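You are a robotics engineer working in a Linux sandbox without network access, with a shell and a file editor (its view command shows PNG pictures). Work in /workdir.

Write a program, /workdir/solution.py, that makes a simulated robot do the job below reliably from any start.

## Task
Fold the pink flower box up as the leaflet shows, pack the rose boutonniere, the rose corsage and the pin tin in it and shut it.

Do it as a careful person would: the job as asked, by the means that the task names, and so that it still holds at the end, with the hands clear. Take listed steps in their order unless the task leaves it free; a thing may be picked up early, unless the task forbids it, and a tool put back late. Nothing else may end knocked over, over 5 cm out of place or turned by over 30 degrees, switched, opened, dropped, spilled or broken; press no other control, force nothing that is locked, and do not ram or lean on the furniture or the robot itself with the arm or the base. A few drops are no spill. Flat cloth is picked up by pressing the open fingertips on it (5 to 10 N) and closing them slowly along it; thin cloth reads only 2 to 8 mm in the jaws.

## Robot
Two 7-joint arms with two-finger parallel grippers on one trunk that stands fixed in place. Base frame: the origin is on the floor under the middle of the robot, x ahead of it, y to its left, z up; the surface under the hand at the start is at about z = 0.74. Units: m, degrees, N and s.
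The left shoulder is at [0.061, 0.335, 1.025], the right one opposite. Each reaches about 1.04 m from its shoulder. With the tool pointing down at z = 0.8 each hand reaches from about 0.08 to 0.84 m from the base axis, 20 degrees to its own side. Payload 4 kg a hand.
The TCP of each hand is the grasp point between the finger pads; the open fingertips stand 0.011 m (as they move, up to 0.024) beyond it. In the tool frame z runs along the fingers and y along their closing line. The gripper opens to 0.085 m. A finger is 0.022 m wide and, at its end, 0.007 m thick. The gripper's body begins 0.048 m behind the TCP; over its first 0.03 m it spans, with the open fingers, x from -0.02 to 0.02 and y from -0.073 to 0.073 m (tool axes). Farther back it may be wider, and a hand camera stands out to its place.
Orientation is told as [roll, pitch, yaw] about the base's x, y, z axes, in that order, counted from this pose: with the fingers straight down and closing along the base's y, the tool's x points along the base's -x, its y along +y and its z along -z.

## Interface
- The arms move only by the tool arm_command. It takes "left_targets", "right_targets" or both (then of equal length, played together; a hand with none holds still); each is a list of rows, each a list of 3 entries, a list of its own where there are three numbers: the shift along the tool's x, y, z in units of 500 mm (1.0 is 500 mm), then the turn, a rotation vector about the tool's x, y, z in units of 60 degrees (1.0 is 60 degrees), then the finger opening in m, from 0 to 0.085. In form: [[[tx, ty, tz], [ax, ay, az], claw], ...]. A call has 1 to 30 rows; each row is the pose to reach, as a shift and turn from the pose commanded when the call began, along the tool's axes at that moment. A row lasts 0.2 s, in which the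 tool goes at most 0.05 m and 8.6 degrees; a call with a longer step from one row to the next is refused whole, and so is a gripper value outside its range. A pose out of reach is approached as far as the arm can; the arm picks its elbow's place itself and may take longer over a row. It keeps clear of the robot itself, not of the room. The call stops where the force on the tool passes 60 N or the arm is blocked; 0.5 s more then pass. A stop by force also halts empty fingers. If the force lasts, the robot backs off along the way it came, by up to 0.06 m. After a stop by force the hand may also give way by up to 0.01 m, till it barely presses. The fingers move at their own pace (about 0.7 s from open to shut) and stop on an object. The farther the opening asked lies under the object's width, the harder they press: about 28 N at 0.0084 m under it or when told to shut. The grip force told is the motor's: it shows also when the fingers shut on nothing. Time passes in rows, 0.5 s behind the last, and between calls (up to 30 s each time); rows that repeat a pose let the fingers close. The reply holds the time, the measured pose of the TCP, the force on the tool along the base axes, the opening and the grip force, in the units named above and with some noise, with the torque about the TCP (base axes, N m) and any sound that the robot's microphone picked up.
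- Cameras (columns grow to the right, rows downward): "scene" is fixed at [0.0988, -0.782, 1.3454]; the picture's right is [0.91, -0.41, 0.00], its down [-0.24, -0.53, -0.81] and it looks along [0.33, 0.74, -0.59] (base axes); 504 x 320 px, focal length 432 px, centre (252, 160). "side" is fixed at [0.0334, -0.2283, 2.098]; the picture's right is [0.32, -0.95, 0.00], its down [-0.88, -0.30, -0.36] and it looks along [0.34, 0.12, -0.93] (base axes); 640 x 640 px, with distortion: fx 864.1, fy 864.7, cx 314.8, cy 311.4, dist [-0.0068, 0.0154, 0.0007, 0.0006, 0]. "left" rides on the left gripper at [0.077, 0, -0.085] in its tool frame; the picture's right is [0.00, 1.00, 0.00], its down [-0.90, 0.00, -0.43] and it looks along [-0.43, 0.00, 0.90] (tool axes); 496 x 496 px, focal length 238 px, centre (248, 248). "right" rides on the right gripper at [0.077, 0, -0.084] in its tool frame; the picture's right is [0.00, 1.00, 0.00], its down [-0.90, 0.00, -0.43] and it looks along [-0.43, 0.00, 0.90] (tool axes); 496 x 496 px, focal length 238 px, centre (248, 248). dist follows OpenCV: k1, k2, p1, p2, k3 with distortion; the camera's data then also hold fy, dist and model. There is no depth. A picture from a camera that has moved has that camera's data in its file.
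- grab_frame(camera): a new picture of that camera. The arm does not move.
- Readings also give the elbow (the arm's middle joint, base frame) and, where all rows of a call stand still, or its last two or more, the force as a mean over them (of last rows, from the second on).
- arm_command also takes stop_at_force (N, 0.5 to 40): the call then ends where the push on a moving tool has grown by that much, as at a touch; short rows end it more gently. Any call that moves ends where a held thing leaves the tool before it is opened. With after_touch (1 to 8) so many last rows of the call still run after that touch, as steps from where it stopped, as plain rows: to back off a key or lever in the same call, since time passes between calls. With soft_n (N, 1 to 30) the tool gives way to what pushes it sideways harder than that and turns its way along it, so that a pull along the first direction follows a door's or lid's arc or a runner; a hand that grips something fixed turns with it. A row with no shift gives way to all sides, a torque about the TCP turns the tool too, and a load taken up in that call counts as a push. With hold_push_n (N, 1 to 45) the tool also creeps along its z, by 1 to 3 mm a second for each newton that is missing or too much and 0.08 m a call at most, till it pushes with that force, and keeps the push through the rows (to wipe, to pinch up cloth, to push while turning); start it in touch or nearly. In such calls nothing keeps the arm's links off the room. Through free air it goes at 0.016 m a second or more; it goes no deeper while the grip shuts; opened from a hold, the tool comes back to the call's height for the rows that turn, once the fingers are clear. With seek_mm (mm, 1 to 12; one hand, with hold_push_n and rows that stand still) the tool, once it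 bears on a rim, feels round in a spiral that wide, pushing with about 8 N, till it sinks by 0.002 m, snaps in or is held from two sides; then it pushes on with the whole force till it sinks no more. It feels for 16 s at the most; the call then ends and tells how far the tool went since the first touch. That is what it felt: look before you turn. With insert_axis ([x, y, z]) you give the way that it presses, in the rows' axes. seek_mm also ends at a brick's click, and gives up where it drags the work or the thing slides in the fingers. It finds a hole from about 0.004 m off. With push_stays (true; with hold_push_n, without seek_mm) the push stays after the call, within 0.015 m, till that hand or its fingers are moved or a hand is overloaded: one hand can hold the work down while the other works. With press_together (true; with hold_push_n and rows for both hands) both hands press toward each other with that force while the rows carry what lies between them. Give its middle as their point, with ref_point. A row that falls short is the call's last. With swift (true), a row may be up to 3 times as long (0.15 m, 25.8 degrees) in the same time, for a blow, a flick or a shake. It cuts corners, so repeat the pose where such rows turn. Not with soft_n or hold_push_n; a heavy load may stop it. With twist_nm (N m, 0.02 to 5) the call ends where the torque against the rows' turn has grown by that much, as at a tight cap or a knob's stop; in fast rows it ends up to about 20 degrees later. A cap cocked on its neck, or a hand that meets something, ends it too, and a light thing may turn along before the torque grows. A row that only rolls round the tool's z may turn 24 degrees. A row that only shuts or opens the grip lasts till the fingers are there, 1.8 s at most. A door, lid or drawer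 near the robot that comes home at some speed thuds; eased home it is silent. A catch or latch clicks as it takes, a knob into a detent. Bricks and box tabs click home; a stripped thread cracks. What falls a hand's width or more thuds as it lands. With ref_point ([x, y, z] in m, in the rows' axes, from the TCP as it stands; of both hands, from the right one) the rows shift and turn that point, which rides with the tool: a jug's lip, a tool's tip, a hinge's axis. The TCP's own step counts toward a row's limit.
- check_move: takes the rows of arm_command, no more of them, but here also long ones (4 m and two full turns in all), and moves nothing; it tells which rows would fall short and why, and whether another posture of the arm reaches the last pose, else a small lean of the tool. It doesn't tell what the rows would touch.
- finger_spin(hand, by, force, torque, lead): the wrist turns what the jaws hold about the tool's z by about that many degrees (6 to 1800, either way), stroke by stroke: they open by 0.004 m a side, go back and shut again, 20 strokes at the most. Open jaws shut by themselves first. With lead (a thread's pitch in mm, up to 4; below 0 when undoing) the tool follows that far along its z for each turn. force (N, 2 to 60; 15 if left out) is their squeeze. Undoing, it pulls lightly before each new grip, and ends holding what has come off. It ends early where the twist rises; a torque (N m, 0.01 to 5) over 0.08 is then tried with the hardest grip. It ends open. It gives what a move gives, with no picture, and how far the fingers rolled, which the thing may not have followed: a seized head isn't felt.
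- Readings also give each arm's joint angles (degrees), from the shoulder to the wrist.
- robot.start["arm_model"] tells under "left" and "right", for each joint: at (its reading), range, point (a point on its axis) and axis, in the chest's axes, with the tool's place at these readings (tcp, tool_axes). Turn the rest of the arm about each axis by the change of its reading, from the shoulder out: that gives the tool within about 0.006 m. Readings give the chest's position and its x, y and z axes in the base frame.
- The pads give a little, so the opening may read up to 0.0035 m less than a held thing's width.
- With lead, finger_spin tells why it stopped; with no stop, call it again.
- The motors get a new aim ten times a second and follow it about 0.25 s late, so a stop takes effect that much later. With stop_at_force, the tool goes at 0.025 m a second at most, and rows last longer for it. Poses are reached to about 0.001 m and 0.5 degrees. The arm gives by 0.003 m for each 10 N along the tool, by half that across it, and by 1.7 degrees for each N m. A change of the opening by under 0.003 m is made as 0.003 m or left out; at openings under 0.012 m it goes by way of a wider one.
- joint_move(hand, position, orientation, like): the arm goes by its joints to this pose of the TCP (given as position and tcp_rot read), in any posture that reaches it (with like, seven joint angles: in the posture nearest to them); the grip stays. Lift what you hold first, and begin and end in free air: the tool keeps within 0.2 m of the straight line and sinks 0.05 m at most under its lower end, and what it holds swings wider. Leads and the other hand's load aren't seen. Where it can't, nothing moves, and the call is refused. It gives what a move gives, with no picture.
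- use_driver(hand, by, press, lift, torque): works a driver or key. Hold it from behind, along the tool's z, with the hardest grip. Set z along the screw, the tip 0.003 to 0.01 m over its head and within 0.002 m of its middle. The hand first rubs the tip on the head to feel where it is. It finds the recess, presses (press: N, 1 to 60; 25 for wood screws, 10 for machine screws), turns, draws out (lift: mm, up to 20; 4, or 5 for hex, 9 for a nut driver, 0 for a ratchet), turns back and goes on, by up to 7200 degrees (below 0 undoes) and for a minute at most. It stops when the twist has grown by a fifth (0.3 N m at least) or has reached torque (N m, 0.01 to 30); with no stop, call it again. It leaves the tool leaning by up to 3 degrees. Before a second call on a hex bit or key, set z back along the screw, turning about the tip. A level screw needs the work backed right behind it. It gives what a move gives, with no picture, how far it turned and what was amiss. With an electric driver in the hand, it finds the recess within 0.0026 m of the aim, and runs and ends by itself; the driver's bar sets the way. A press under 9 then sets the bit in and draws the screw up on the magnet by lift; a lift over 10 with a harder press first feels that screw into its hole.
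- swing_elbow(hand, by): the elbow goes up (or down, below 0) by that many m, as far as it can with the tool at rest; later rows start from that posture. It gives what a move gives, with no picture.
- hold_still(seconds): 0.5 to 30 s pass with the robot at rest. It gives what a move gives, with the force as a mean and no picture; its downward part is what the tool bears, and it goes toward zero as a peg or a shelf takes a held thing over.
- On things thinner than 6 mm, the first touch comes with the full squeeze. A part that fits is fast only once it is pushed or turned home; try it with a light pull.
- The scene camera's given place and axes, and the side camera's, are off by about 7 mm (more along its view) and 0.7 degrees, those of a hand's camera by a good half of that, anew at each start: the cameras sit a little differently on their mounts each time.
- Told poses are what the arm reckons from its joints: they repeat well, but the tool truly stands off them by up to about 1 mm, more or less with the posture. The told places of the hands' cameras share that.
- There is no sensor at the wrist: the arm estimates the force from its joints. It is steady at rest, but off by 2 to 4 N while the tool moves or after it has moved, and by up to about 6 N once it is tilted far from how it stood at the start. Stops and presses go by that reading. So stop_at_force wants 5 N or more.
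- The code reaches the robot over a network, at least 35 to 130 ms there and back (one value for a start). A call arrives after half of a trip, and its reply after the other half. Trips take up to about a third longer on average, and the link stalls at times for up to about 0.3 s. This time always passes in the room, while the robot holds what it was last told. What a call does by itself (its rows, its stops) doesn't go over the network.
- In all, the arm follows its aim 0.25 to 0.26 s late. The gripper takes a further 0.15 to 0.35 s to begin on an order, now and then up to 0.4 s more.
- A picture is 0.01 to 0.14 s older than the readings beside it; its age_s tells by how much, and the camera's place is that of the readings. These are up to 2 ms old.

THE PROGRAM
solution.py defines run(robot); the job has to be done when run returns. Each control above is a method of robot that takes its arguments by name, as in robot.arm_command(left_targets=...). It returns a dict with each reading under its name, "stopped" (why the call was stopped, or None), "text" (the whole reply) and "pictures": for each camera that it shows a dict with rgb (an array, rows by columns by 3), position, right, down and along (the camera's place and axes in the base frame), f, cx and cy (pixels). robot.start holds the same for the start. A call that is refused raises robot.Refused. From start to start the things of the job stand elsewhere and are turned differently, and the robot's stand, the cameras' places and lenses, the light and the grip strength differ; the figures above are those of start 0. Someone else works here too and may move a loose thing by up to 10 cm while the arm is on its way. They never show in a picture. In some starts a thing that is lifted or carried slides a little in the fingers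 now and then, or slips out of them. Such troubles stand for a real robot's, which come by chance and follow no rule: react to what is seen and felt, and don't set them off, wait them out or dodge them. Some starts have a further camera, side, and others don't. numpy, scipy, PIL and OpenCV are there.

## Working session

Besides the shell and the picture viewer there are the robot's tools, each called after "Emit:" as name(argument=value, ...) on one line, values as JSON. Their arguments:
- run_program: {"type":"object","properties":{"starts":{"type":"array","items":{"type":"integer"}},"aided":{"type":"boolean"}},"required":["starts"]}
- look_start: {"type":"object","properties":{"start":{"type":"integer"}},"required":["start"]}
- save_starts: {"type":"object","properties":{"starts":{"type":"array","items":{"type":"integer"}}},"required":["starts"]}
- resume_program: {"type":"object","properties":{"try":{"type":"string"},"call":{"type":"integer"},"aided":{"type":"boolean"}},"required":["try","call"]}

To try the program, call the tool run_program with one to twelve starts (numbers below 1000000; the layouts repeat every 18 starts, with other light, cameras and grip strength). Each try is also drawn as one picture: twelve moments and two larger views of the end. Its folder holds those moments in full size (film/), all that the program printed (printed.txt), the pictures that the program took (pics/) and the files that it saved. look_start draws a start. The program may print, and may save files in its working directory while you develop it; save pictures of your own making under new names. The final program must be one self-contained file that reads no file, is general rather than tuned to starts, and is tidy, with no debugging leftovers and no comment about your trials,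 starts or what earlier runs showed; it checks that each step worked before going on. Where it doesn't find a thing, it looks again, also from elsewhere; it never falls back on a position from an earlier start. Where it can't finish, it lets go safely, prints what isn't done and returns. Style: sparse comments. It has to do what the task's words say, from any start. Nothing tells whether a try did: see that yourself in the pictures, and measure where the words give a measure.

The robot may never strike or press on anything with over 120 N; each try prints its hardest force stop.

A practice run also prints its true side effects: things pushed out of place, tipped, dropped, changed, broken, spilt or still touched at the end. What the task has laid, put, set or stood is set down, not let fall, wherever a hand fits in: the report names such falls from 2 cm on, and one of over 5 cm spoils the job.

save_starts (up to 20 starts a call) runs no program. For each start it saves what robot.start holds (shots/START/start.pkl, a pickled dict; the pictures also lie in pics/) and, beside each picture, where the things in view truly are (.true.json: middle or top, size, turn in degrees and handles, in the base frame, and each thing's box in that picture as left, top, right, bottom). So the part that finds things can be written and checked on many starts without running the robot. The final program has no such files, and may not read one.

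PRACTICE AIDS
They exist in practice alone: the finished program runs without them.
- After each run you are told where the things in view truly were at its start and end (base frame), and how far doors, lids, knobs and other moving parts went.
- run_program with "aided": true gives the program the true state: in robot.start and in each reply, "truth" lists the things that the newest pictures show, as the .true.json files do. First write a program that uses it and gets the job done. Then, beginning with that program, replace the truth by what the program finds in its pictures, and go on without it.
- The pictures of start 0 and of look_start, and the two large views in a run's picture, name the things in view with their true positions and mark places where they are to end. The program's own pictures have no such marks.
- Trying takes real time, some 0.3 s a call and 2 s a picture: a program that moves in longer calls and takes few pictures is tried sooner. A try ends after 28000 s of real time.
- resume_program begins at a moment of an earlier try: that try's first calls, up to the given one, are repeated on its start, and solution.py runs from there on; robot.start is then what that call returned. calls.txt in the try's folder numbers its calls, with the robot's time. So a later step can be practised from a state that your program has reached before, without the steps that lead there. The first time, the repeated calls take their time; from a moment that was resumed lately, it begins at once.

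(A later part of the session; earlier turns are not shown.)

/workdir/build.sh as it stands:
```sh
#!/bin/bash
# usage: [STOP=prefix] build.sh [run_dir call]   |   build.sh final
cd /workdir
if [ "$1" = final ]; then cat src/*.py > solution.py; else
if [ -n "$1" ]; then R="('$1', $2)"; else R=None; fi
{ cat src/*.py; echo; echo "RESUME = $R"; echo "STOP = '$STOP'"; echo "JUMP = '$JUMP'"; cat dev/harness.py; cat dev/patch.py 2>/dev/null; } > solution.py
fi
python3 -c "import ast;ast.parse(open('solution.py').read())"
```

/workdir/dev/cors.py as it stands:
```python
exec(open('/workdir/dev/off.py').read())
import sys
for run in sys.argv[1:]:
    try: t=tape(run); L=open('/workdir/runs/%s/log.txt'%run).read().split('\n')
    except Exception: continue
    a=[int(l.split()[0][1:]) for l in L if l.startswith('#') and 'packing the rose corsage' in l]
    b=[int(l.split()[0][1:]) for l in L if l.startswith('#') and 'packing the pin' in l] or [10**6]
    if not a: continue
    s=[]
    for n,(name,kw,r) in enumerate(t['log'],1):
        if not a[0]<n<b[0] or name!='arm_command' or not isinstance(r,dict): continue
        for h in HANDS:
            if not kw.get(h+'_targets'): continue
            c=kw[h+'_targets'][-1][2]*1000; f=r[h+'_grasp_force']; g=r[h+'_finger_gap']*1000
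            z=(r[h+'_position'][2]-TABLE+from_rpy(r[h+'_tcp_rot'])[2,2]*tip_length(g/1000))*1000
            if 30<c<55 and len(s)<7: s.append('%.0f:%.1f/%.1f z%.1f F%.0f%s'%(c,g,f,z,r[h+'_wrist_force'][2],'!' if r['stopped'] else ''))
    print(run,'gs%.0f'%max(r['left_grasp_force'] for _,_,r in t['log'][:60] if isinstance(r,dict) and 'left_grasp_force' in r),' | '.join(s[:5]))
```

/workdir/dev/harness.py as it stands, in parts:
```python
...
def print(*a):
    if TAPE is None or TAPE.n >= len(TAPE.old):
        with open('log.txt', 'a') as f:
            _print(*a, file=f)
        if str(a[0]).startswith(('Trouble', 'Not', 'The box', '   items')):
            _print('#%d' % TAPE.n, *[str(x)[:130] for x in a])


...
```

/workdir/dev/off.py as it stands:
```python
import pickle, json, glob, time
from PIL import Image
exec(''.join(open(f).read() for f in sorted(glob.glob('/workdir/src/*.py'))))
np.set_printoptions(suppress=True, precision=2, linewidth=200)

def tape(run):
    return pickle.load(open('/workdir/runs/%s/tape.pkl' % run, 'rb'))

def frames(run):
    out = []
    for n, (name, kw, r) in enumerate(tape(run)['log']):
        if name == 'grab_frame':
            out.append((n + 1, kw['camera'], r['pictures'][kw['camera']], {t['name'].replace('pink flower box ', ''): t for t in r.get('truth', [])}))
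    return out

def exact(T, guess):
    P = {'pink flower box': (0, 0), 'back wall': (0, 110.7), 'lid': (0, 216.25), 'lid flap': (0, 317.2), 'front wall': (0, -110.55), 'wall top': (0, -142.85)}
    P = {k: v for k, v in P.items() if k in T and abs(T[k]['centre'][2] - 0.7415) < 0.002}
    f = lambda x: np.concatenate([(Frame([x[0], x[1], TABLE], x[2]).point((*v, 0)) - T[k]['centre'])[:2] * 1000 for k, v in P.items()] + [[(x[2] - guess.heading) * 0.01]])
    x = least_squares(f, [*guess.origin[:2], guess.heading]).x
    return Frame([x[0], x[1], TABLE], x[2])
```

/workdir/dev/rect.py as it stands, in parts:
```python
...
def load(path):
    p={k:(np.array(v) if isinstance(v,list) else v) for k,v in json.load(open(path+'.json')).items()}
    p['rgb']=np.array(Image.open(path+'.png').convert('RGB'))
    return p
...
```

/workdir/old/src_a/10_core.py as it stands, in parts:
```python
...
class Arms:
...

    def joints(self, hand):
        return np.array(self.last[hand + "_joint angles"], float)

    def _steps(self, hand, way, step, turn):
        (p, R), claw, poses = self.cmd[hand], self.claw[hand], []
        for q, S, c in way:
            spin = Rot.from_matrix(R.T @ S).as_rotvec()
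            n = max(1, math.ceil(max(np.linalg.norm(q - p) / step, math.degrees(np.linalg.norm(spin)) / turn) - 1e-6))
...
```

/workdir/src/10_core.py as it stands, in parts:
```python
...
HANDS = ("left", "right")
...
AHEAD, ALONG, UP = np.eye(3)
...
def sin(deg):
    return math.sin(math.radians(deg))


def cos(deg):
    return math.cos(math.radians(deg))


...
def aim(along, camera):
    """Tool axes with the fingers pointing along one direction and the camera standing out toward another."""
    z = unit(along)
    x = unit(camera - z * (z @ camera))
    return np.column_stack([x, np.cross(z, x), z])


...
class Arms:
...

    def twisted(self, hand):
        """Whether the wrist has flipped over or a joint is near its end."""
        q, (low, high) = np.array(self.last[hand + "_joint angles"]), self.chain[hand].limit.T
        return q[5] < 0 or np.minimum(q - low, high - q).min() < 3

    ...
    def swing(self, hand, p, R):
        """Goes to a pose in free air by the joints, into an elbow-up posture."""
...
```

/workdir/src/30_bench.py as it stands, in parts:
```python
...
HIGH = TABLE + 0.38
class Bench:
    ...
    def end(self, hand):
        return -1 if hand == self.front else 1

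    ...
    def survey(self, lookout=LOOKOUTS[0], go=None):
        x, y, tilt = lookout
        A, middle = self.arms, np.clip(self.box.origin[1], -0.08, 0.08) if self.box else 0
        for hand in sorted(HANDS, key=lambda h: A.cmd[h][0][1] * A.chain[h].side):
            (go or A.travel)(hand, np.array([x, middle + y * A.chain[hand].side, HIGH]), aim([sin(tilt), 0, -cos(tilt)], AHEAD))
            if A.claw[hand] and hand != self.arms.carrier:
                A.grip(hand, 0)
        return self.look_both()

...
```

```bash
cd /workdir; cat > dev/lim2.py <<'E'
exec(open('/workdir/dev/off.py').read())
import sys
for run in sys.argv[1:]:
    t=tape(run); out={h:[] for h in HANDS}
    for n,(name,kw,r) in enumerate(t['log'],1):
        if not isinstance(r,dict) or name!='arm_command' or n<30: continue
        for h in HANDS:
            q=np.array(r[h+'_joint angles'])
            if len(kw.get(h+'_targets') or [])>6 and r[h+'_position'][2]>1.11: out[h].append('%d/%d/%d'%tuple(q[:3]))
    print(run[4:],'L',*out['left'],'R',*out['right'])
E
python3 dev/lim2.py 061_start3 061_start5 061_start7 061_start12 065_start1 065_start6 065_start8 065_start9 047_start0 047_start17 047_start22
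```

```text
start3 L -6/-6/-17 30/-7/13 17/-7/2 42/-8/23 R -35/-7/-20 -16/-7/-4 -36/-7/-21 -6/-7/3
start5 L -43/-7/-23 -30/-6/-12 -29/-6/-12 -3/-7/10 R -46/-9/-54 27/-6/7 36/-6/15 19/-6/0 -43/43/-123
start7 L 0/-7/-9 37/-8/22 33/-8/18 60/-11/39 R -19/-7/-11 -13/-7/-5 -34/-7/-22 2/-8/7
start12 L -51/-7/-31 -81/-10/-53 -80/-10/-52 R -50/-10/-56 11/-6/-5 18/-6/0 18/-6/0 42/-7/20
start1 L 22/-8/16 -2/-7/-2 33/-9/27 36/-10/29 56/-14/43 R -53/-10/-43 -22/-8/-20 -13/-7/-14 -38/-8/-34 -6/-7/-8
start6 L -89/19/-117 -49/-10/-43 -67/-14/-53 36/-9/25 R 5/-8/5 26/-9/22 7/-8/6 39/-10/32
start8 L -39/-9/-41 15/-7/4 15/-7/3 45/-9/28 R -16/-7/-8 5/-8/9 -9/-7/-1 -5/-7/1 -3/-7/3 -23/-7/-12 9/-8/14
start9 L -19/-6/-33 20/-5/0 -5/6/14 13/-5/-4 8/-5/-9 40/-6/18 R -9/-6/5 -32/17/7 12/-8/24 0/-7/13 36/-11/42
start0 L 6/-8/11 12/-8/16 R -35/-8/-23 -9/-7/-1
start17 L -45/-8/-32 -19/-7/-10 22/-9/24 15/-8/18 16/-9/19 3/-8/8 R 13/-8/16 10/-8/14 4/-8/9 3/-7/8 14/-8/18
start22 L -14/-7/-6 -37/-8/-25 R -8/-7/-1 11/-8/15
```

```bash
cd /workdir; python3 - <<'E'
p='src/30_bench.py'; s=open(p).read()
s=s.replace('''            (go or A.travel)(hand, np.array([x, middle + y * A.chain[hand].side, HIGH]), aim([sin(tilt), 0, -cos(tilt)], AHEAD))
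''','''            pose = np.array([x, middle + y * A.chain[hand].side, HIGH]), aim([sin(tilt), 0, -cos(tilt)], AHEAD)
            (go or A.travel)(hand, *pose)
            if abs(A.joints(hand)[2]) > 35:  # the upper arm winds up where it stands upright
                A.swing(hand, *pose)
''')
open(p,'w').write(s)
p='src/10_core.py'; s=open(p).read()
s=s.replace('''    def twisted(self, hand):
        """Whether the wrist has flipped over or a joint is near its end."""
        q, (low, high) = np.array(self.last[hand + "_joint angles"]), self.chain[hand].limit.T
''','''    def joints(self, hand):
        return np.array(self.last[hand + "_joint angles"], float)

    def twisted(self, hand):
        """Whether the wrist has flipped over or a joint is near its end."""
        q, (low, high) = self.joints(hand), self.chain[hand].limit.T
''')
open(p,'w').write(s)
E
./build.sh; cat dev/mock.py | head -20
```

```text
import sys
exec(open('dev/off.py').read())
class Mock:
    class Refused(Exception): pass
    def __init__(s,start):
        s.start=start; s.r=dict(start); s.t=0; s.n=0; s.pics=0
        s.chain={h:Chain(start,h) for h in HANDS}
        s.P={h:(np.array(start[h+'_position']),from_rpy(start[h+'_tcp_rot'])) for h in HANDS}
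        s.g={h:0.085 for h in HANDS}; s.warn=set(); s.step=''
    def reply(s):
        s.n+=1
        r={'stopped':None,'text':'click','t':s.t}
        for h in HANDS:
            r[h+'_position']=s.P[h][0]; r[h+'_tcp_rot']=to_rpy(s.P[h][1]); r[h+'_finger_gap']=s.g[h]+(0.008 if s.step.startswith('pack') and s.g[h]>0.001 else 0); r[h+'_wrist_force']=[0,0,0]; r[h+'_grasp_force']=5
        return r
    def arm_command(s,**k):
        new={}
        for h in HANDS:
            rows=k.get(h+'_targets')
            if not rows: continue
```

Emit:
run_program(starts=[2,3,4,10,11,13,16], aided=true)

```text
start 2: the program ran to its end; ended at 864 s after 473 calls; force stops 0; side effects: none; picture: runs/066_start2/film.png
truly, at the start (base frame, m): pink flower box middle [0.525, 0.008, 0.741], turned -142.0 degrees; rose boutonniere middle [0.529, -0.336, 0.753], turned 21.0 degrees; pink flower box inside top [0.526, 0.006, 0.743], turned -142.0 degrees; rose corsage middle [0.582, 0.376, 0.755], turned -154.0 degrees; pin tin middle [0.44, -0.34, 0.75], turned 4.0 degrees; pink flower box left front ear middle [0.55, 0.163, 0.741], turned to -0.0 degrees (shut 90.0, open 0.0); pink flower box wall top middle [0.437, 0.121, 0.741], turned to -0.0 degrees (shut 90.0, open 0.0); pink flower box front wall middle [0.457, 0.095, 0.741], turned to -0.0 degrees (shut 90.0, open 0.0); pink flower box inner wall middle [0.417, 0.146, 0.741], turned to -0.0 degrees (shut 90.0, open 0.0); pink flower box left side middle [0.616, 0.079, 0.741], turned to -0.0 degrees (shut 90.0, open 0.0); pink flower box right lid wing middle [0.577, -0.23, 0.741], turned to 0.0 degrees (shut 90.0, open 0.0); pink flower box right back ear middle [0.5, -0.148, 0.741], turned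 to 0.0 degrees (shut 90.0, open 0.0); pink flower box right front ear middle [0.367, 0.022, 0.741], turned to -0.0 degrees (shut 90.0, open 0.0); pink flower box right side middle [0.433, -0.063, 0.741], turned to -0.0 degrees (shut 90.0, open 0.0); pink flower box lid middle [0.658, -0.163, 0.741], turned to 0.0 degrees (shut 90.0, open 0.0); pink flower box left back ear middle [0.682, -0.006, 0.741], turned to 0.0 degrees (shut 90.0, open 0.0)
truly, at the end (base frame, m): pink flower box middle [0.456, 0.083, 0.741], turned -178.0 degrees; rose boutonniere middle [0.473, 0.083, 0.756], turned 3.0 degrees; pink flower box inside top [0.456, 0.081, 0.743], turned -178.0 degrees; rose corsage middle [0.452, 0.12, 0.758], turned -174.0 degrees; pin tin middle [0.455, 0.04, 0.753], turned 124.0 degrees; pink flower box wall top middle [0.453, 0.161, 0.8], turned to 82.0 degrees (shut 90.0, open 0.0); pink flower box front wall middle [0.453, 0.165, 0.771], turned to 89.6 degrees (shut 90.0, open 0.0); pink flower box lid flap middle [0.453, 0.153, 0.776], turned to 88.0 degrees (shut 90.0, open 0.0); pink flower box right back ear middle [0.401, 0.002, 0.771], turned to 89.5 degrees (shut 90.0, open 0.0); pink flower box right front ear middle [0.396, 0.159, 0.771], turned to 89.6 degrees (shut 90.0, open 0.0); pink flower box back wall middle [0.459, 0.0, 0.771], turned to 87.8 degrees (shut 90.0, open 0.0); pink flower box inner wall middle [0.453, 0.157, 0.772], turned to 97.2 degrees (shut 90.0, open 0.0); pink flower box left front ear middle [0.51, 0.163, 0.771], turned to 89.6 degrees (shut 90.0, open 0.0); pink flower box left back ear middle [0.516, 0.006, 0.771], turned to 89.5 degrees (shut 90.0, open 0.0)
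truly, parts that move: pink flower box left front ear turns from 90 (shut) to 0 (open) degrees: -0 at the start, -70.1 to 144.6 on the way, 89.6 at the end; pink flower box wall top turns from 90 (shut) to 0 (open) degrees: -0 at the start, -0 to 98 on the way, 82 at the end; pink flower box front wall turns from 90 (shut) to 0 (open) degrees: -0 at the start, -0 to 90.4 on the way, 89.6 at the end; pink flower box inner wall turns from 90 (shut) to 0 (open) degrees: -0 at the start, -0 to 109.8 on the way, 97.2 at the end; pink flower box left side turns from 90 (shut) to 0 (open) degrees: -0 at the start, -0 to 158.5 on the way, 89.7 at the end; pink flower box right lid wing turns from 90 (shut) to 0 (open) degrees: 0 at the start, 0 to 156.8 on the way, 92.2 at the end; pink flower box right back ear turns from 90 (shut) to 0 (open) degrees: 0 at the start, -74.6 to 146.1 on the way, 89.5 at the end; pink flower box right front ear turns from 90 (shut) to 0 (open) degrees: -0 at the start, -74.6 to 143.1 on the way, 89.6 at the end
#385    items bout [20.  2. 16.] t3 cors [ 139. -290.   15.] t0 in [-28. 420.  10.] t0
#418    items bout [20.  2. 16.] t3 cors [  0. -37.  18.] t1 in [-28. 420.  10.] t0
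#448    items bout [20.  2. 16.] t3 cors [  0. -37.  18.] t1 in [-1. 43. 13.] t0
#473    items bout [20. -1. 16.] t3 cors [ -0. -39.  18.] t1 in [ 0. 41. 13.] t0
#473 The box is folded, packed and shut.

start 3: the program ran to its end; ended at 873 s after 471 calls; force stops 0; side effects: corsage broken; picture: runs/066_start3/film.png
truly, at the start (base frame, m): pink flower box middle [0.612, -0.086, 0.741], turned 3.0 degrees; rose boutonniere middle [0.614, -0.345, 0.753], turned 2.0 degrees; pink flower box inside top [0.612, -0.084, 0.743], turned 3.0 degrees; rose corsage middle [0.554, 0.343, 0.755], turned -42.0 degrees; pin tin middle [0.463, -0.372, 0.75], turned -98.0 degrees; pink flower box left lid wing middle [0.496, 0.127, 0.741], turned to 0.0 degrees (shut 90.0, open 0.0); pink flower box lid middle [0.6, 0.13, 0.741], turned to 0.0 degrees (shut 90.0, open 0.0); pink flower box lid flap middle [0.595, 0.231, 0.741], turned to 0.0 degrees (shut 90.0, open 0.0); pink flower box left back ear middle [0.491, 0.015, 0.741], turned to 0.0 degrees (shut 90.0, open 0.0); pink flower box back wall middle [0.606, 0.025, 0.741], turned to -0.0 degrees (shut 90.0, open 0.0); pink flower box right lid wing middle [0.704, 0.139, 0.741], turned to 0.0 degrees (shut 90.0, open 0.0); pink flower box right back ear middle [0.722, 0.028, 0.741], turned to 0.0 degrees (shut 90.0, open 0.0); pink flower box left side middle [0.497, -0.092, 0.741], turned to -0.0 degrees (shut 90.0, open 0.0); pink flower box left front ear middle [0.503, -0.2, 0.741], turned to -0.0 degrees (shut 90.0, open 0.0); pink flower box inner wall middle [0.622, -0.261, 0.741], turned to -0.0 degrees (shut 90.0, open 0.0); pink flower box wall top middle [0.62, -0.229, 0.741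], turned to -0.0 degrees (shut 90.0, open 0.0)
truly, at the end (base frame, m): pink flower box middle [0.456, -0.063, 0.741], turned -1.0 degrees; rose boutonniere middle [0.474, -0.061, 0.756], turned -1.0 degrees; pink flower box inside top [0.456, -0.062, 0.743], turned -1.0 degrees; rose corsage middle [0.455, -0.1, 0.758], turned -177.0 degrees; pin tin middle [0.456, -0.011, 0.753], turned 23.0 degrees; pink flower box wall top middle [0.454, -0.142, 0.8], turned to 81.3 degrees (shut 90.0, open 0.0); pink flower box front wall middle [0.454, -0.145, 0.771], turned to 89.6 degrees (shut 90.0, open 0.0); pink flower box left front ear middle [0.396, -0.14, 0.771], turned to 89.6 degrees (shut 90.0, open 0.0); pink flower box lid flap middle [0.454, -0.133, 0.776], turned to 88.0 degrees (shut 90.0, open 0.0); pink flower box back wall middle [0.457, 0.019, 0.771], turned to 87.8 degrees (shut 90.0, open 0.0); pink flower box left back ear middle [0.4, 0.016, 0.771], turned to 89.5 degrees (shut 90.0, open 0.0); pink flower box inner wall middle [0.454, -0.138, 0.772], turned to 97.9 degrees (shut 90.0, open 0.0); pink flower box right front ear middle [0.511, -0.143, 0.771], turned to 89.6 degrees (shut 90.0, open 0.0); pink flower box right back ear middle [0.515, 0.014, 0.771], turned to 89.5 degrees (shut 90.0, open 0.0)
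truly, parts that move: pink flower box left lid wing turns from 90 (shut) to 0 (open) degrees: 0 at the start, 0 to 156.9 on the way, 92.3 at the end; pink flower box lid turns from 90 (shut) to 0 (open) degrees: 0 at the start, -0.5 to 91.8 on the way, 91.8 at the end; pink flower box lid flap turns from 90 (shut) to 0 (open) degrees: 0 at the start, 0 to 117.9 on the way, 88 at the end; pink flower box left back ear turns from 90 (shut) to 0 (open) degrees: 0 at the start, -74.4 to 143.8 on the way, 89.5 at the end; pink flower box back wall turns from 90 (shut) to 0 (open) degrees: -0 at the start, -0.1 to 90.4 on the way, 87.8 at the end; pink flower box right lid wing turns from 90 (shut) to 0 (open) degrees: 0 at the start, 0 to 157.2 on the way, 92.3 at the end; pink flower box right back ear turns from 90 (shut) to 0 (open) degrees: 0 at the start, -69.1 to 143.6 on the way, 89.5 at the end; pink flower box left side turns from 90 (shut) to 0 (open) degrees: -0 at the start, -0.1 to 159.9 on the way, 89.4 at the end
#380    items bout [19.  2. 16.] t3 cors [ 90. 406.  15.] t0 in [  16. -311.   10.] t0
#416    items bout [19.  2. 16.] t3 cors [  0. -37.  18.] t0 in [  16. -311.   10.] t0
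#446    items bout [19.  2. 16.] t3 cors [  0. -37.  18.] t0 in [-1. 52. 13.] t0
#471    items bout [19.  0. 16.] t3 cors [  1. -39.  18.] t0 in [ 0. 50. 13.] t0
#471 The box is folded, packed and shut.

start 4: the program ran to its end; ended at 866 s after 454 calls; force stops 0; side effects: none; picture: runs/066_start4/film.png
truly, at the start (base frame, m): pink flower box middle [0.4, -0.045, 0.741], turned -1.0 degrees; rose boutonniere middle [0.478, -0.348, 0.753], turned 6.0 degrees; pink flower box inside top [0.4, -0.044, 0.743], turned -1.0 degrees; rose corsage middle [0.573, 0.391, 0.755], turned 154.0 degrees; pin tin middle [0.27, -0.434, 0.75], turned -97.0 degrees; pink flower box back wall middle [0.403, 0.065, 0.741], turned to -0.0 degrees (shut 90.0, open 0.0); pink flower box right back ear middle [0.518, 0.059, 0.741], turned to 0.0 degrees (shut 90.0, open 0.0); pink flower box lid middle [0.406, 0.171, 0.741], turned to 0.0 degrees (shut 90.0, open 0.0); pink flower box right lid wing middle [0.51, 0.172, 0.741], turned to 0.0 degrees (shut 90.0, open 0.0); pink flower box right side middle [0.516, -0.048, 0.741], turned to -0.0 degrees (shut 90.0, open 0.0); pink flower box inner wall middle [0.396, -0.22, 0.741], turned to -0.0 degrees (shut 90.0, open 0.0); flower box leaflet middle [0.719, 0.076, 0.873], turned -93.0 degrees; pink flower box left back ear middle [0.288, 0.065, 0.741], turned to 0.0 degrees (shut 90.0, open 0.0); pink flower box wall top middle [0.397, -0.188, 0.741], turned to -0.0 degrees (shut 90.0, open 0.0); pink flower box left lid wing middle [0.301, 0.177, 0.741], turned to 0.0 degrees (shut 90.0, open 0.0); pink flower box left side middle [0.285, -0.042, 0.741], turned to -0.0 degrees (shut 90.0, open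 0.0)
truly, at the end (base frame, m): pink flower box middle [0.399, -0.013, 0.741], turned 1.0 degrees; rose boutonniere middle [0.416, -0.011, 0.756], turned 1.0 degrees; pink flower box inside top [0.399, -0.011, 0.743], turned 1.0 degrees; rose corsage middle [0.399, -0.052, 0.758], turned 5.0 degrees; pin tin middle [0.399, 0.041, 0.753], turned 23.0 degrees; pink flower box wall top middle [0.4, -0.091, 0.8], turned to 81.3 degrees (shut 90.0, open 0.0); pink flower box front wall middle [0.401, -0.095, 0.771], turned to 89.6 degrees (shut 90.0, open 0.0); pink flower box lid flap middle [0.4, -0.083, 0.776], turned to 88.0 degrees (shut 90.0, open 0.0); pink flower box back wall middle [0.397, 0.07, 0.771], turned to 87.8 degrees (shut 90.0, open 0.0); pink flower box inner wall middle [0.4, -0.088, 0.772], turned to 97.9 degrees (shut 90.0, open 0.0); pink flower box right front ear middle [0.458, -0.09, 0.771], turned to 89.6 degrees (shut 90.0, open 0.0); pink flower box right back ear middle [0.454, 0.067, 0.771], turned to 89.5 degrees (shut 90.0, open 0.0); pink flower box left front ear middle [0.343, -0.093, 0.771], turned to 89.6 degrees (shut 90.0, open 0.0); pink flower box left back ear middle [0.34, 0.064, 0.771], turned to 89.5 degrees (shut 90.0, open 0.0); pink flower box lid middle [0.398, -0.006, 0.8], turned to 91.8 degrees (shut 90.0, open 0.0)
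truly, parts that move: pink flower box back wall turns from 90 (shut) to 0 (open) degrees: -0 at the start, -0 to 90.4 on the way, 87.8 at the end; pink flower box right back ear turns from 90 (shut) to 0 (open) degrees: 0 at the start, -68.6 to 143.8 on the way, 89.5 at the end; pink flower box lid turns from 90 (shut) to 0 (open) degrees: 0 at the start, -0.3 to 91.8 on the way, 91.8 at the end; pink flower box right lid wing turns from 90 (shut) to 0 (open) degrees: 0 at the start, 0 to 156.6 on the way, 92.2 at the end; pink flower box right side turns from 90 (shut) to 0 (open) degrees: -0 at the start, -0 to 158.1 on the way, 89.4 at the end; pink flower box inner wall turns from 90 (shut) to 0 (open) degrees: -0 at the start, -0 to 108.6 on the way, 97.9 at the end; pink flower box left back ear turns from 90 (shut) to 0 (open) degrees: 0 at the start, -74.6 to 145.9 on the way, 89.5 at the end; pink flower box wall top turns from 90 (shut) to 0 (open) degrees: -0 at the start, -0 to 98.3 on the way, 81.3 at the end
#362    items bout [18.  2. 16.] t3 cors [183. 399.  15.] t0 in [-137. -420.   10.] t0
#394    items bout [17.  2. 16.] t3 cors [ -0. -38.  18.] t0 in [-137. -420.   10.] t0
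#428    items bout [17.  2. 16.] t3 cors [ -1. -39.  18.] t0 in [ 1. 53. 13.] t0
#454    items bout [18. -0. 16.] t3 cors [  1. -41.  18.] t0 in [ 2. 52. 13.] t0
#454 The box is folded, packed and shut.

start 10: the program ran to its end; ended at 859 s after 486 calls; force stops 0; side effects: none; picture: runs/066_start10/film.png
truly, at the start (base frame, m): pink flower box middle [0.511, -0.169, 0.741], turned -22.0 degrees; rose boutonniere middle [0.711, -0.424, 0.753], turned 2.0 degrees; pink flower box inside top [0.512, -0.168, 0.743], turned -22.0 degrees; rose corsage middle [0.557, 0.231, 0.755], turned 80.0 degrees; pin tin middle [0.562, -0.546, 0.75], turned -27.0 degrees; pink flower box left back ear middle [0.443, -0.027, 0.741], turned to 0.0 degrees (shut 90.0, open 0.0); pink flower box left side middle [0.403, -0.127, 0.741], turned to -0.0 degrees (shut 90.0, open 0.0); pink flower box left lid wing middle [0.494, 0.073, 0.741], turned to 0.0 degrees (shut 90.0, open 0.0); pink flower box back wall middle [0.552, -0.066, 0.741], turned to -0.0 degrees (shut 90.0, open 0.0); pink flower box inner wall middle [0.447, -0.332, 0.741], turned to -0.0 degrees (shut 90.0, open 0.0); pink flower box left front ear middle [0.364, -0.227, 0.741], turned to -0.0 degrees (shut 90.0, open 0.0); pink flower box lid middle [0.59, 0.032, 0.741], turned to 0.0 degrees (shut 90.0, open 0.0); pink flower box wall top middle [0.458, -0.302, 0.741], turned to -0.0 degrees (shut 90.0, open 0.0); pink flower box right front ear middle [0.579, -0.312, 0.741], turned to -0.0 degrees (shut 90.0, open 0.0); pink flower box front wall middle [0.47, -0.272, 0.741], turned to -0.0 degrees (shut 90.0, open 0.0); pink flower box lid flap middle [0.627, 0.126, 0.741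], turned to 0.0 degrees (shut 90.0, open 0.0)
truly, at the end (base frame, m): pink flower box middle [0.453, -0.116, 0.741], turned 5.0 degrees; rose boutonniere middle [0.469, -0.115, 0.756], turned 5.0 degrees; pink flower box inside top [0.453, -0.114, 0.743], turned 5.0 degrees; rose corsage middle [0.455, -0.158, 0.758], turned 9.0 degrees; pin tin middle [0.447, -0.068, 0.753], turned 93.0 degrees; pink flower box wall top middle [0.46, -0.194, 0.8], turned to 81.5 degrees (shut 90.0, open 0.0); pink flower box left front ear middle [0.403, -0.199, 0.771], turned to 89.6 degrees (shut 90.0, open 0.0); pink flower box front wall middle [0.46, -0.197, 0.771], turned to 89.6 degrees (shut 90.0, open 0.0); pink flower box lid flap middle [0.459, -0.186, 0.776], turned to 88.0 degrees (shut 90.0, open 0.0); pink flower box inner wall middle [0.459, -0.19, 0.772], turned to 97.7 degrees (shut 90.0, open 0.0); pink flower box right front ear middle [0.517, -0.189, 0.771], turned to 89.6 degrees (shut 90.0, open 0.0); pink flower box lid middle [0.452, -0.109, 0.8], turned to 91.8 degrees (shut 90.0, open 0.0); pink flower box back wall middle [0.445, -0.034, 0.771], turned to 87.8 degrees (shut 90.0, open 0.0); pink flower box left lid wing middle [0.372, -0.119, 0.778], turned to 92.4 degrees (shut 90.0, open 0.0); pink flower box left side middle [0.366, -0.123, 0.771], turned to 89.8 degrees (shut 90.0, open 0.0)
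truly, parts that move: pink flower box left back ear turns from 90 (shut) to 0 (open) degrees: 0 at the start, -75.2 to 146.6 on the way, 89.5 at the end; pink flower box left side turns from 90 (shut) to 0 (open) degrees: -0 at the start, -0 to 160.1 on the way, 89.8 at the end; pink flower box left lid wing turns from 90 (shut) to 0 (open) degrees: 0 at the start, -0.5 to 157 on the way, 92.4 at the end; pink flower box back wall turns from 90 (shut) to 0 (open) degrees: -0 at the start, -0 to 90.4 on the way, 87.8 at the end; pink flower box inner wall turns from 90 (shut) to 0 (open) degrees: -0 at the start, -0.5 to 108.9 on the way, 97.7 at the end; pink flower box left front ear turns from 90 (shut) to 0 (open) degrees: -0 at the start, -75.3 to 144.5 on the way, 89.6 at the end; pink flower box lid turns from 90 (shut) to 0 (open) degrees: 0 at the start, -0.4 to 91.8 on the way, 91.8 at the end; pink flower box wall top turns from 90 (shut) to 0 (open) degrees: -0 at the start, -0 to 98.3 on the way, 81.5 at the end
#400    items bout [17.  1. 16.] t3 cors [136. 334.  15.] t0 in [  75. -440.   10.] t0
#431    items bout [17.  1. 16.] t3 cors [  0. -39.  18.] t0 in [  75. -440.   10.] t0
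#461    items bout [17.  2. 16.] t3 cors [  0. -39.  18.] t0 in [-0. 50. 13.] t0
#486    items bout [19. -3. 16.] t3 cors [  1. -44.  18.] t0 in [ 1. 46. 13.] t0
#486 The box is folded, packed and shut.

start 11: the program ran to its end; ended at 865 s after 474 calls; force stops 0; side effects: none; picture: runs/066_start11/film.png
truly, at the start (base frame, m): pink flower box middle [0.562, -0.049, 0.741], turned 9.0 degrees; rose boutonniere middle [0.561, -0.289, 0.753], turned -17.0 degrees; pink flower box inside top [0.562, -0.047, 0.743], turned 9.0 degrees; rose corsage middle [0.566, 0.363, 0.755], turned 153.0 degrees; pin tin middle [0.578, -0.418, 0.75], turned 82.0 degrees; pink flower box lid middle [0.53, 0.165, 0.741], turned to 0.0 degrees (shut 90.0, open 0.0); pink flower box back wall middle [0.545, 0.061, 0.741], turned to -0.0 degrees (shut 90.0, open 0.0); pink flower box left lid wing middle [0.426, 0.152, 0.741], turned to 0.0 degrees (shut 90.0, open 0.0); pink flower box right lid wing middle [0.632, 0.184, 0.741], turned to 0.0 degrees (shut 90.0, open 0.0); pink flower box left back ear middle [0.432, 0.04, 0.741], turned to 0.0 degrees (shut 90.0, open 0.0); pink flower box lid flap middle [0.514, 0.265, 0.741], turned to 0.0 degrees (shut 90.0, open 0.0); pink flower box right back ear middle [0.66, 0.075, 0.741], turned to 0.0 degrees (shut 90.0, open 0.0); pink flower box left side middle [0.448, -0.066, 0.741], turned to -0.0 degrees (shut 90.0, open 0.0); pink flower box right side middle [0.677, -0.031, 0.741], turned to -0.0 degrees (shut 90.0, open 0.0); pink flower box left front ear middle [0.464, -0.173, 0.741], turned to -0.0 degrees (shut 90.0, open 0.0); pink flower box inner wall middle [0.589, -0.222, 0.741],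 turned to -0.0 degrees (shut 90.0, open 0.0)
truly, at the end (base frame, m): pink flower box middle [0.457, -0.054, 0.741], turned -1.0 degrees; rose boutonniere middle [0.474, -0.053, 0.756], turned -1.0 degrees; pink flower box inside top [0.457, -0.053, 0.743], turned -1.0 degrees; rose corsage middle [0.454, -0.095, 0.758], turned 3.0 degrees; pin tin middle [0.459, -0.005, 0.753], turned -157.0 degrees; pink flower box wall top middle [0.455, -0.133, 0.8], turned to 81.9 degrees (shut 90.0, open 0.0); pink flower box front wall middle [0.455, -0.136, 0.771], turned to 89.6 degrees (shut 90.0, open 0.0); pink flower box left front ear middle [0.398, -0.132, 0.771], turned to 89.6 degrees (shut 90.0, open 0.0); pink flower box lid flap middle [0.456, -0.124, 0.776], turned to 88.0 degrees (shut 90.0, open 0.0); pink flower box inner wall middle [0.456, -0.129, 0.772], turned to 97.3 degrees (shut 90.0, open 0.0); pink flower box back wall middle [0.458, 0.028, 0.771], turned to 87.8 degrees (shut 90.0, open 0.0); pink flower box left back ear middle [0.401, 0.025, 0.771], turned to 89.5 degrees (shut 90.0, open 0.0); pink flower box right front ear middle [0.513, -0.134, 0.771], turned to 89.6 degrees (shut 90.0, open 0.0); pink flower box right back ear middle [0.516, 0.023, 0.771], turned to 89.5 degrees (shut 90.0, open 0.0)
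truly, parts that move: pink flower box lid turns from 90 (shut) to 0 (open) degrees: 0 at the start, -0.3 to 91.8 on the way, 91.8 at the end; pink flower box back wall turns from 90 (shut) to 0 (open) degrees: -0 at the start, -0 to 90.4 on the way, 87.8 at the end; pink flower box left lid wing turns from 90 (shut) to 0 (open) degrees: 0 at the start, 0 to 155.7 on the way, 91.6 at the end; pink flower box right lid wing turns from 90 (shut) to 0 (open) degrees: 0 at the start, 0 to 155.5 on the way, 91.3 at the end; pink flower box left back ear turns from 90 (shut) to 0 (open) degrees: 0 at the start, -73.7 to 147.3 on the way, 89.5 at the end; pink flower box lid flap turns from 90 (shut) to 0 (open) degrees: 0 at the start, 0 to 118.2 on the way, 88 at the end; pink flower box right back ear turns from 90 (shut) to 0 (open) degrees: 0 at the start, -68 to 144.1 on the way, 89.5 at the end; pink flower box left side turns from 90 (shut) to 0 (open) degrees: -0 at the start, -0.1 to 159.6 on the way, 89.7 at the end
#386    items bout [18.  2. 16.] t3 cors [ 99. 416.  15.] t0 in [ 133. -364.   10.] t0
#418    items bout [18.  2. 16.] t3 cors [  1. -40.  18.] t0 in [ 133. -364.   10.] t0
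#449    items bout [16.  2. 16.] t3 cors [ -2. -40.  18.] t0 in [ 0. 51. 13.] t0
#474    items bout [16. -2. 16.] t3 cors [ -3. -44.  18.] t0 in [-0. 46. 13.] t0
#474 The box is folded, packed and shut.

start 13: the program ran to its end; ended at 831 s after 467 calls; force stops 0; side effects: corsage broken; picture: runs/066_start13/film.png
truly, at the start (base frame, m): pink flower box middle [0.437, -0.073, 0.741], turned 8.0 degrees; rose boutonniere middle [0.556, -0.389, 0.753], turned -29.0 degrees; pink flower box inside top [0.436, -0.071, 0.743], turned 8.0 degrees; rose corsage middle [0.459, 0.35, 0.755], turned -93.0 degrees; pin tin middle [0.297, -0.38, 0.75], turned 111.0 degrees; pink flower box right back ear middle [0.536, 0.05, 0.741], turned to 0.0 degrees (shut 90.0, open 0.0); pink flower box right lid wing middle [0.509, 0.16, 0.741], turned to 0.0 degrees (shut 90.0, open 0.0); pink flower box back wall middle [0.421, 0.037, 0.741], turned to -0.0 degrees (shut 90.0, open 0.0); pink flower box right side middle [0.551, -0.056, 0.741], turned to -0.0 degrees (shut 90.0, open 0.0); pink flower box lid middle [0.406, 0.142, 0.741], turned to 0.0 degrees (shut 90.0, open 0.0); pink flower box inner wall middle [0.461, -0.246, 0.741], turned to -0.0 degrees (shut 90.0, open 0.0); pink flower box lid flap middle [0.392, 0.241, 0.741], turned to 0.0 degrees (shut 90.0, open 0.0); pink flower box wall top middle [0.457, -0.214, 0.741], turned to -0.0 degrees (shut 90.0, open 0.0); pink flower box left back ear middle [0.307, 0.018, 0.741], turned to 0.0 degrees (shut 90.0, open 0.0); pink flower box left lid wing middle [0.302, 0.13, 0.741], turned to 0.0 degrees (shut 90.0, open 0.0); pink flower box right front ear middle [0.566, -0.163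, 0.741], turned to -0.0 degrees (shut 90.0, open 0.0)
truly, at the end (base frame, m): pink flower box middle [0.433, -0.065, 0.741], turned 7.0 degrees; rose boutonniere middle [0.45, -0.062, 0.756], turned 8.0 degrees; pink flower box inside top [0.433, -0.063, 0.743], turned 7.0 degrees; rose corsage middle [0.438, -0.102, 0.758], turned -169.0 degrees; pin tin middle [0.428, -0.015, 0.753], turned -128.0 degrees; pink flower box wall top middle [0.443, -0.143, 0.8], turned to 81.3 degrees (shut 90.0, open 0.0); pink flower box left front ear middle [0.386, -0.15, 0.771], turned to 89.6 degrees (shut 90.0, open 0.0); pink flower box front wall middle [0.443, -0.146, 0.771], turned to 89.6 degrees (shut 90.0, open 0.0); pink flower box back wall middle [0.422, 0.017, 0.771], turned to 87.8 degrees (shut 90.0, open 0.0); pink flower box lid flap middle [0.442, -0.135, 0.776], turned to 88.0 degrees (shut 90.0, open 0.0); pink flower box inner wall middle [0.443, -0.139, 0.772], turned to 98.0 degrees (shut 90.0, open 0.0); pink flower box right back ear middle [0.48, 0.02, 0.771], turned to 89.5 degrees (shut 90.0, open 0.0); pink flower box left back ear middle [0.366, 0.006, 0.771], turned to 89.5 degrees (shut 90.0, open 0.0); pink flower box right front ear middle [0.5, -0.135, 0.771], turned to 89.6 degrees (shut 90.0, open 0.0); pink flower box lid middle [0.432, -0.058, 0.8], turned to 91.8 degrees (shut 90.0, open 0.0)
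truly, parts that move: pink flower box right back ear turns from 90 (shut) to 0 (open) degrees: 0 at the start, -68.3 to 145.1 on the way, 89.5 at the end; pink flower box right lid wing turns from 90 (shut) to 0 (open) degrees: 0 at the start, 0 to 156.3 on the way, 91.9 at the end; pink flower box back wall turns from 90 (shut) to 0 (open) degrees: -0 at the start, -0 to 90.4 on the way, 87.8 at the end; pink flower box right side turns from 90 (shut) to 0 (open) degrees: -0 at the start, -0 to 158 on the way, 89.5 at the end; pink flower box lid turns from 90 (shut) to 0 (open) degrees: 0 at the start, -0.3 to 91.8 on the way, 91.8 at the end; pink flower box inner wall turns from 90 (shut) to 0 (open) degrees: -0 at the start, -0 to 109.1 on the way, 98 at the end; pink flower box lid flap turns from 90 (shut) to 0 (open) degrees: 0 at the start, 0 to 116.1 on the way, 88 at the end; pink flower box wall top turns from 90 (shut) to 0 (open) degrees: -0 at the start, -0 to 98 on the way, 81.3 at the end
#372    items bout [17.  2. 16.] t3 cors [ 81. 406.  15.] t0 in [-176. -297.   10.] t0
#408    items bout [17.  2. 16.] t3 cors [ -0. -37.  18.] t0 in [-176. -297.   10.] t0
#442    items bout [16.  3. 16.] t3 cors [ -1. -36.  18.] t0 in [-0. 51. 13.] t0
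#467    items bout [18. -1. 16.] t3 cors [  1. -39.  18.] t0 in [ 2. 48. 13.] t0
#467 The box is folded, packed and shut.

start 16: the program ran to its end; ended at 862 s after 468 calls; force stops 0; side effects: none; picture: runs/066_start16/film.png
truly, at the start (base frame, m): pink flower box middle [0.527, 0.234, 0.741], turned 153.0 degrees; rose boutonniere middle [0.594, -0.198, 0.753], turned 19.0 degrees; pink flower box inside top [0.527, 0.232, 0.743], turned 153.0 degrees; rose corsage middle [0.446, 0.52, 0.755], turned -28.0 degrees; pin tin middle [0.499, -0.212, 0.75], turned 31.0 degrees; pink flower box right front ear middle [0.473, 0.382, 0.741], turned to -0.0 degrees (shut 90.0, open 0.0); pink flower box wall top middle [0.592, 0.361, 0.741], turned to -0.0 degrees (shut 90.0, open 0.0); pink flower box front wall middle [0.577, 0.333, 0.741], turned to -0.0 degrees (shut 90.0, open 0.0); pink flower box inner wall middle [0.606, 0.39, 0.741], turned to -0.0 degrees (shut 90.0, open 0.0); pink flower box right side middle [0.424, 0.286, 0.741], turned to -0.0 degrees (shut 90.0, open 0.0); pink flower box left front ear middle [0.679, 0.278, 0.741], turned to -0.0 degrees (shut 90.0, open 0.0); pink flower box lid flap middle [0.384, -0.049, 0.741], turned to 0.0 degrees (shut 90.0, open 0.0); pink flower box left lid wing middle [0.521, -0.01, 0.741], turned to 0.0 degrees (shut 90.0, open 0.0); pink flower box right back ear middle [0.376, 0.19, 0.741], turned to 0.0 degrees (shut 90.0, open 0.0); pink flower box left side middle [0.631, 0.181, 0.741], turned to -0.0 degrees (shut 90.0, open 0.0); pink flower box lid middle [0.43, 0.041, 0.741], turned to 0.0 degrees (shut 90.0, open 0.0)
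truly, at the end (base frame, m): pink flower box middle [0.488, 0.198, 0.741], turned 173.0 degrees; rose boutonniere middle [0.505, 0.194, 0.756], turned -7.0 degrees; pink flower box inside top [0.488, 0.197, 0.743], turned 173.0 degrees; pin tin middle [0.482, 0.153, 0.753], turned 150.0 degrees; pink flower box wall top middle [0.497, 0.276, 0.8], turned to 81.7 degrees (shut 90.0, open 0.0); pink flower box right front ear middle [0.44, 0.283, 0.771], turned to 89.6 degrees (shut 90.0, open 0.0); pink flower box lid flap middle [0.496, 0.268, 0.776], turned to 88.0 degrees (shut 90.0, open 0.0); pink flower box front wall middle [0.498, 0.28, 0.771], turned to 89.6 degrees (shut 90.0, open 0.0); pink flower box inner wall middle [0.497, 0.273, 0.772], turned to 97.5 degrees (shut 90.0, open 0.0); pink flower box lid middle [0.487, 0.191, 0.8], turned to 91.8 degrees (shut 90.0, open 0.0); pink flower box right lid wing middle [0.407, 0.204, 0.778], turned to 92.4 degrees (shut 90.0, open 0.0); pink flower box left front ear middle [0.554, 0.269, 0.771], turned to 89.6 degrees (shut 90.0, open 0.0); pink flower box right side middle [0.402, 0.209, 0.771], turned to 89.3 degrees (shut 90.0, open 0.0); pink flower box left lid wing middle [0.569, 0.185, 0.778], turned to 91.5 degrees (shut 90.0, open 0.0); pink flower box left side middle [0.574, 0.188, 0.771], turned to 89.3 degrees (shut 90.0, open 0.0); pink flower box right back ear middle [0.422, 0.127, 0.771], turned to 89.5 degrees (shut 90.0, open 0.0)
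truly, parts that move: pink flower box right front ear turns from 90 (shut) to 0 (open) degrees: -0 at the start, -74.2 to 146.4 on the way, 89.6 at the end; pink flower box wall top turns from 90 (shut) to 0 (open) degrees: -0 at the start, -0 to 98.2 on the way, 81.7 at the end; pink flower box front wall turns from 90 (shut) to 0 (open) degrees: -0 at the start, -0 to 90.5 on the way, 89.6 at the end; pink flower box inner wall turns from 90 (shut) to 0 (open) degrees: -0 at the start, -0 to 109.2 on the way, 97.5 at the end; pink flower box right side turns from 90 (shut) to 0 (open) degrees: -0 at the start, -0 to 159.8 on the way, 89.3 at the end; pink flower box left front ear turns from 90 (shut) to 0 (open) degrees: -0 at the start, -68.1 to 145.2 on the way, 89.6 at the end; pink flower box lid flap turns from 90 (shut) to 0 (open) degrees: 0 at the start, 0 to 116 on the way, 88 at the end; pink flower box left lid wing turns from 90 (shut) to 0 (open) degrees: 0 at the start, 0 to 155.6 on the way, 91.5 at the end
#380    items bout [18.  3. 16.] t3 cors [ -79. -316.   15.] t0 in [ 59. 405.  10.] t0
#412    items bout [18.  3. 16.] t3 cors [  1. -37.  18.] t1 in [ 59. 405.  10.] t0
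#443    items bout [18.  3. 16.] t3 cors [  1. -36.  18.] t1 in [ 0. 46. 13.] t0
#468    items bout [17.  1. 16.] t3 cors [ -1. -38.  18.] t1 in [-1. 44. 13.] t0
#468 The box is folded, packed and shut.
```

```bash
cd /workdir; sed -i 's/s\[:5\]/s[:7]/' dev/cors.py; python3 dev/cors.py $(ls runs | grep "^06[56]"); grep -h -A8 "packing the rose corsage" runs/066_start3/log.txt runs/066_start13/log.txt runs/066_start11/log.txt | grep "spot\|stopped" | cut -c1-120
```

```text
065_start1 gs23 54:54.9/0.0 z11.4 F2 | 51:50.8/0.4 z10.5 F2 | 48:48.6/1.6 z10.1 F2! | 48:48.6/2.1 z10.0 F1 | 44:47.3/5.8 z10.0 F1 | 44:47.3/6.1 z40.4 F-0 | 44:47.3/5.9 z215.4 F1
065_start6 gs24 54:54.0/0.0 z10.3 F-1 | 51:51.2/0.0 z9.7 F-1 | 48:49.3/3.1 z9.8 F0 | 44:48.0/6.6 z9.8 F-0 | 44:48.0/6.8 z40.1 F-2 | 44:48.0/7.3 z214.7 F-2 | 44:48.0/7.1 z215.1 F-1
065_start8 gs23 54:53.6/0.0 z11.2 F-1 | 51:50.8/0.2 z10.5 F-1 | 48:49.6/2.9 z10.7 F-0 | 44:48.0/7.8 z10.8 F-0 | 44:48.0/8.1 z41.1 F-1 | 44:48.0/7.5 z215.7 F-3 | 44:48.0/8.0 z214.5 F-2
065_start9 gs31 54:54.0/0.0 z11.6 F1 | 51:51.1/0.1 z11.1 F1 | 48:53.6/1.9 z10.8 F1! | 48:48.2/0.6 z9.9 F1 | 44:46.8/6.6 z10.6 F1 | 44:46.8/6.1 z40.8 F-1 | 44:46.8/6.4 z216.1 F0
066_start10 gs26 54:54.8/0.0 z12.0 F0 | 51:50.8/0.3 z11.2 F0 | 48:48.7/4.3 z11.3 F2 | 48:48.7/3.7 z40.7 F-0 | 48:48.7/4.5 z215.7 F-1 | 48:48.7/4.7 z215.4 F-0 | 48:48.7/4.0 z214.3 F-1
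066_start11 gs24 54:54.0/0.1 z11.2 F2 | 51:50.8/0.1 z10.5 F2 | 48:48.9/2.9 z10.2 F2! | 48:48.3/1.5 z10.4 F2 | 44:46.7/7.5 z10.2 F3 | 44:46.7/7.5 z40.7 F0 | 44:46.7/7.5 z215.6 F0
066_start13 gs35 54:53.6/0.0 z10.4 F0 | 51:50.9/0.4 z9.9 F0 | 48:48.0/0.1 z9.4 F0! | 48:48.0/0.1 z9.6 F0 | 44:53.6/0.1 z11.6 F1! | 44:45.1/0.6 z10.0 F0 | 41:43.5/0.1 z8.8 F1!
066_start16 gs29 54:54.0/0.0 z11.8 F-0 | 51:51.1/0.0 z11.2 F-0 | 48:49.3/3.3 z11.4 F0 | 44:47.5/11.4 z11.3 F3 | 44:47.5/11.7 z41.1 F0 | 44:47.5/10.8 z90.9 F-1 | 44:47.5/11.5 z89.9 F-1
066_start2 gs26 54:54.5/0.0 z11.6 F2 | 51:51.2/0.0 z10.9 F2 | 48:49.1/3.0 z10.9 F3 | 44:47.6/10.1 z10.8 F3 | 44:47.6/10.8 z40.7 F-0 | 44:47.6/10.1 z90.9 F0 | 44:47.6/10.3 z91.1 F-0
066_start3 gs32 54:54.3/0.1 z10.4 F0 | 51:50.7/0.0 z9.7 F1 | 48:48.1/0.0 z9.1 F0! | 48:48.1/0.2 z10.0 F-0 | 44:50.4/1.5 z10.5 F-0! | 44:45.2/0.9 z9.7 F-0 | 41:44.5/0.0 z9.2 F0!
066_start4 gs27 54:54.5/0.0 z11.3 F1 | 51:51.6/0.0 z10.7 F1 | 48:49.2/3.3 z10.6 F2 | 44:47.6/9.6 z10.7 F4 | 44:47.6/10.1 z40.5 F1 | 44:47.6/9.9 z216.5 F2 | 44:47.6/9.5 z215.5 F2
  #385 spot left [0.554 0.342] 133 l52 | T ([0.554, 0.343, 0.755], -42.0, 0)
  #388 spot left [0.555 0.343] 135 l51 | T ([0.554, 0.343, 0.755], -42.0, 0)
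  #398 stopped in row 6 (left hand): the held thing left the tool; the commanded pose is now the measured one
  #400 stopped in row 6 (left hand): the held thing left the tool; the commanded pose is now the measured one
  #402 stopped in row 6 (left hand): the held thing left the tool; the commanded pose is now the measured one
  #377 spot left [0.46 0.35] 81 l52 | T ([0.459, 0.35, 0.755], -93.0, 0)
  #380 spot left [0.46  0.351] 83 l51 | T ([0.459, 0.35, 0.755], -93.0, 0)
  #390 stopped in row 6 (left hand): the held thing left the tool; the commanded pose is now the measured one
  #392 stopped in row 6 (left hand): the held thing left the tool; the commanded pose is now the measured one
  #394 stopped in row 6 (left hand): the held thing left the tool; the commanded pose is now the measured one
  #391 spot left [0.565 0.36 ] 150 l53 | T ([0.566, 0.363, 0.755], 153.0, 0)
  #394 spot left [0.565 0.36 ] 149 l50 | T ([0.566, 0.363, 0.755], 153.0, 0)
  #404 stopped in row 6 (left hand): the held thing left the tool; the commanded pose is now the measured one
```

```bash
cd /workdir; cat > dev/gt.py <<'E'
exec(open('/workdir/dev/off.py').read())
import sys
t=tape(sys.argv[1]); h=sys.argv[2]; last=None
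for n in range(int(sys.argv[3])-1,int(sys.argv[4])+1):
    name,kw,r=t['log'][n-1]
    if last is not None and kw.get(h+'_targets'): print('#%d rows%d cmd%.1f %.1fs gap%.1f f%.1f'%(n,len(kw[h+'_targets']),kw[h+'_targets'][-1][2]*1000,r['t']-last,r[h+'_finger_gap']*1000,r[h+'_grasp_force']),(r['stopped'] or '')[8:17], end=' | ')
    last=r['t']
print()
E
python3 dev/gt.py 066_start13 left 387 400; python3 dev/gt.py 066_start3 left 395 408;  python3 dev/gt.py 066_start4 left 377 384; python3 dev/gt.py 066_start4 right 408 418; python3 - <<'E'
import pickle
t=pickle.load(open('/workdir/runs/066_start13/tape.pkl','rb'))
print([l for l in t['log'][389][2]['text'].split('\n') if not l.startswith(('left_','right_','chest'))])
E
```

```text
#387 rows6 cmd57.2 1.8s gap57.6 f0.1  | #388 rows6 cmd54.0 1.7s gap53.6 f0.0  | #389 rows6 cmd50.8 1.7s gap50.9 f0.4  | #390 rows6 cmd47.6 2.2s gap48.0 f0.1 in row 6  | #391 rows1 cmd47.6 0.7s gap48.0 f0.1  | #392 rows6 cmd44.4 2.2s gap53.6 f0.1 in row 6  | #393 rows1 cmd44.4 0.8s gap45.1 f0.6  | #394 rows6 cmd41.2 2.0s gap43.5 f0.1 in row 6  | #395 rows1 cmd41.2 1.2s gap41.3 f1.7  | #396 rows6 cmd38.0 2.1s gap40.0 f7.2  | #397 rows2 cmd38.0 1.0s gap39.7 f7.9  | #398 rows6 cmd38.0 1.7s gap39.7 f7.0  | #399 rows14 cmd38.0 3.5s gap39.7 f8.3  | #400 rows6 cmd38.0 1.7s gap39.7 f7.6  | 
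#395 rows6 cmd57.2 1.8s gap57.7 f0.0  | #396 rows6 cmd54.0 1.8s gap54.3 f0.1  | #397 rows6 cmd50.8 1.8s gap50.7 f0.0  | #398 rows6 cmd47.6 2.0s gap48.1 f0.0 in row 6  | #399 rows1 cmd47.6 0.8s gap48.1 f0.2  | #400 rows6 cmd44.4 2.2s gap50.4 f1.5 in row 6  | #401 rows1 cmd44.4 0.8s gap45.2 f0.9  | #402 rows6 cmd41.2 2.4s gap44.5 f0.0 in row 6  | #403 rows1 cmd41.2 1.5s gap50.7 f1.0  | #404 rows6 cmd38.0 2.7s gap40.3 f10.0  | #405 rows2 cmd38.0 1.0s gap40.3 f9.7  | #406 rows6 cmd38.0 1.8s gap40.3 f10.0  | #407 rows21 cmd38.0 4.8s gap40.3 f10.6  | #408 rows6 cmd38.0 1.8s gap40.3 f10.1  | 
#377 rows6 cmd57.2 1.8s gap57.2 f0.0  | #378 rows6 cmd54.0 1.9s gap54.5 f0.0  | #379 rows6 cmd50.8 1.9s gap51.6 f0.0  | #380 rows6 cmd47.6 1.8s gap49.2 f3.3  | #381 rows6 cmd44.4 2.3s gap47.6 f9.6  | #382 rows2 cmd44.4 1.0s gap47.6 f10.1  | #383 rows6 cmd44.4 2.0s gap47.6 f9.9  | #384 rows5 cmd44.4 1.6s gap47.6 f9.5  | 
#408 rows2 cmd72.0 1.1s gap72.8 f0.2  | #409 rows4 cmd72.0 3.6s gap72.8 f0.0  | #410 rows6 cmd66.2 2.2s gap66.8 f0.0  | #411 rows6 cmd63.0 1.9s gap63.6 f0.0  | #412 rows6 cmd59.8 1.8s gap59.6 f0.1  | #413 rows6 cmd56.6 1.9s gap56.8 f0.1  | #414 rows6 cmd53.4 1.8s gap53.6 f0.0  | #415 rows6 cmd50.2 1.9s gap50.8 f0.0  | #416 rows6 cmd47.0 1.8s gap49.6 f17.3  | #417 rows2 cmd47.0 1.1s gap49.6 f17.4  | #418 rows2 cmd47.0 1.0s gap49.6 f16.9  | 
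['t: 687.7', "left joints allow a turn about the tool's z of: [230.0, -250.0]", 'stopped in row 6 (left hand): the held thing left the tool; the commanded pose is now the measured one']
```

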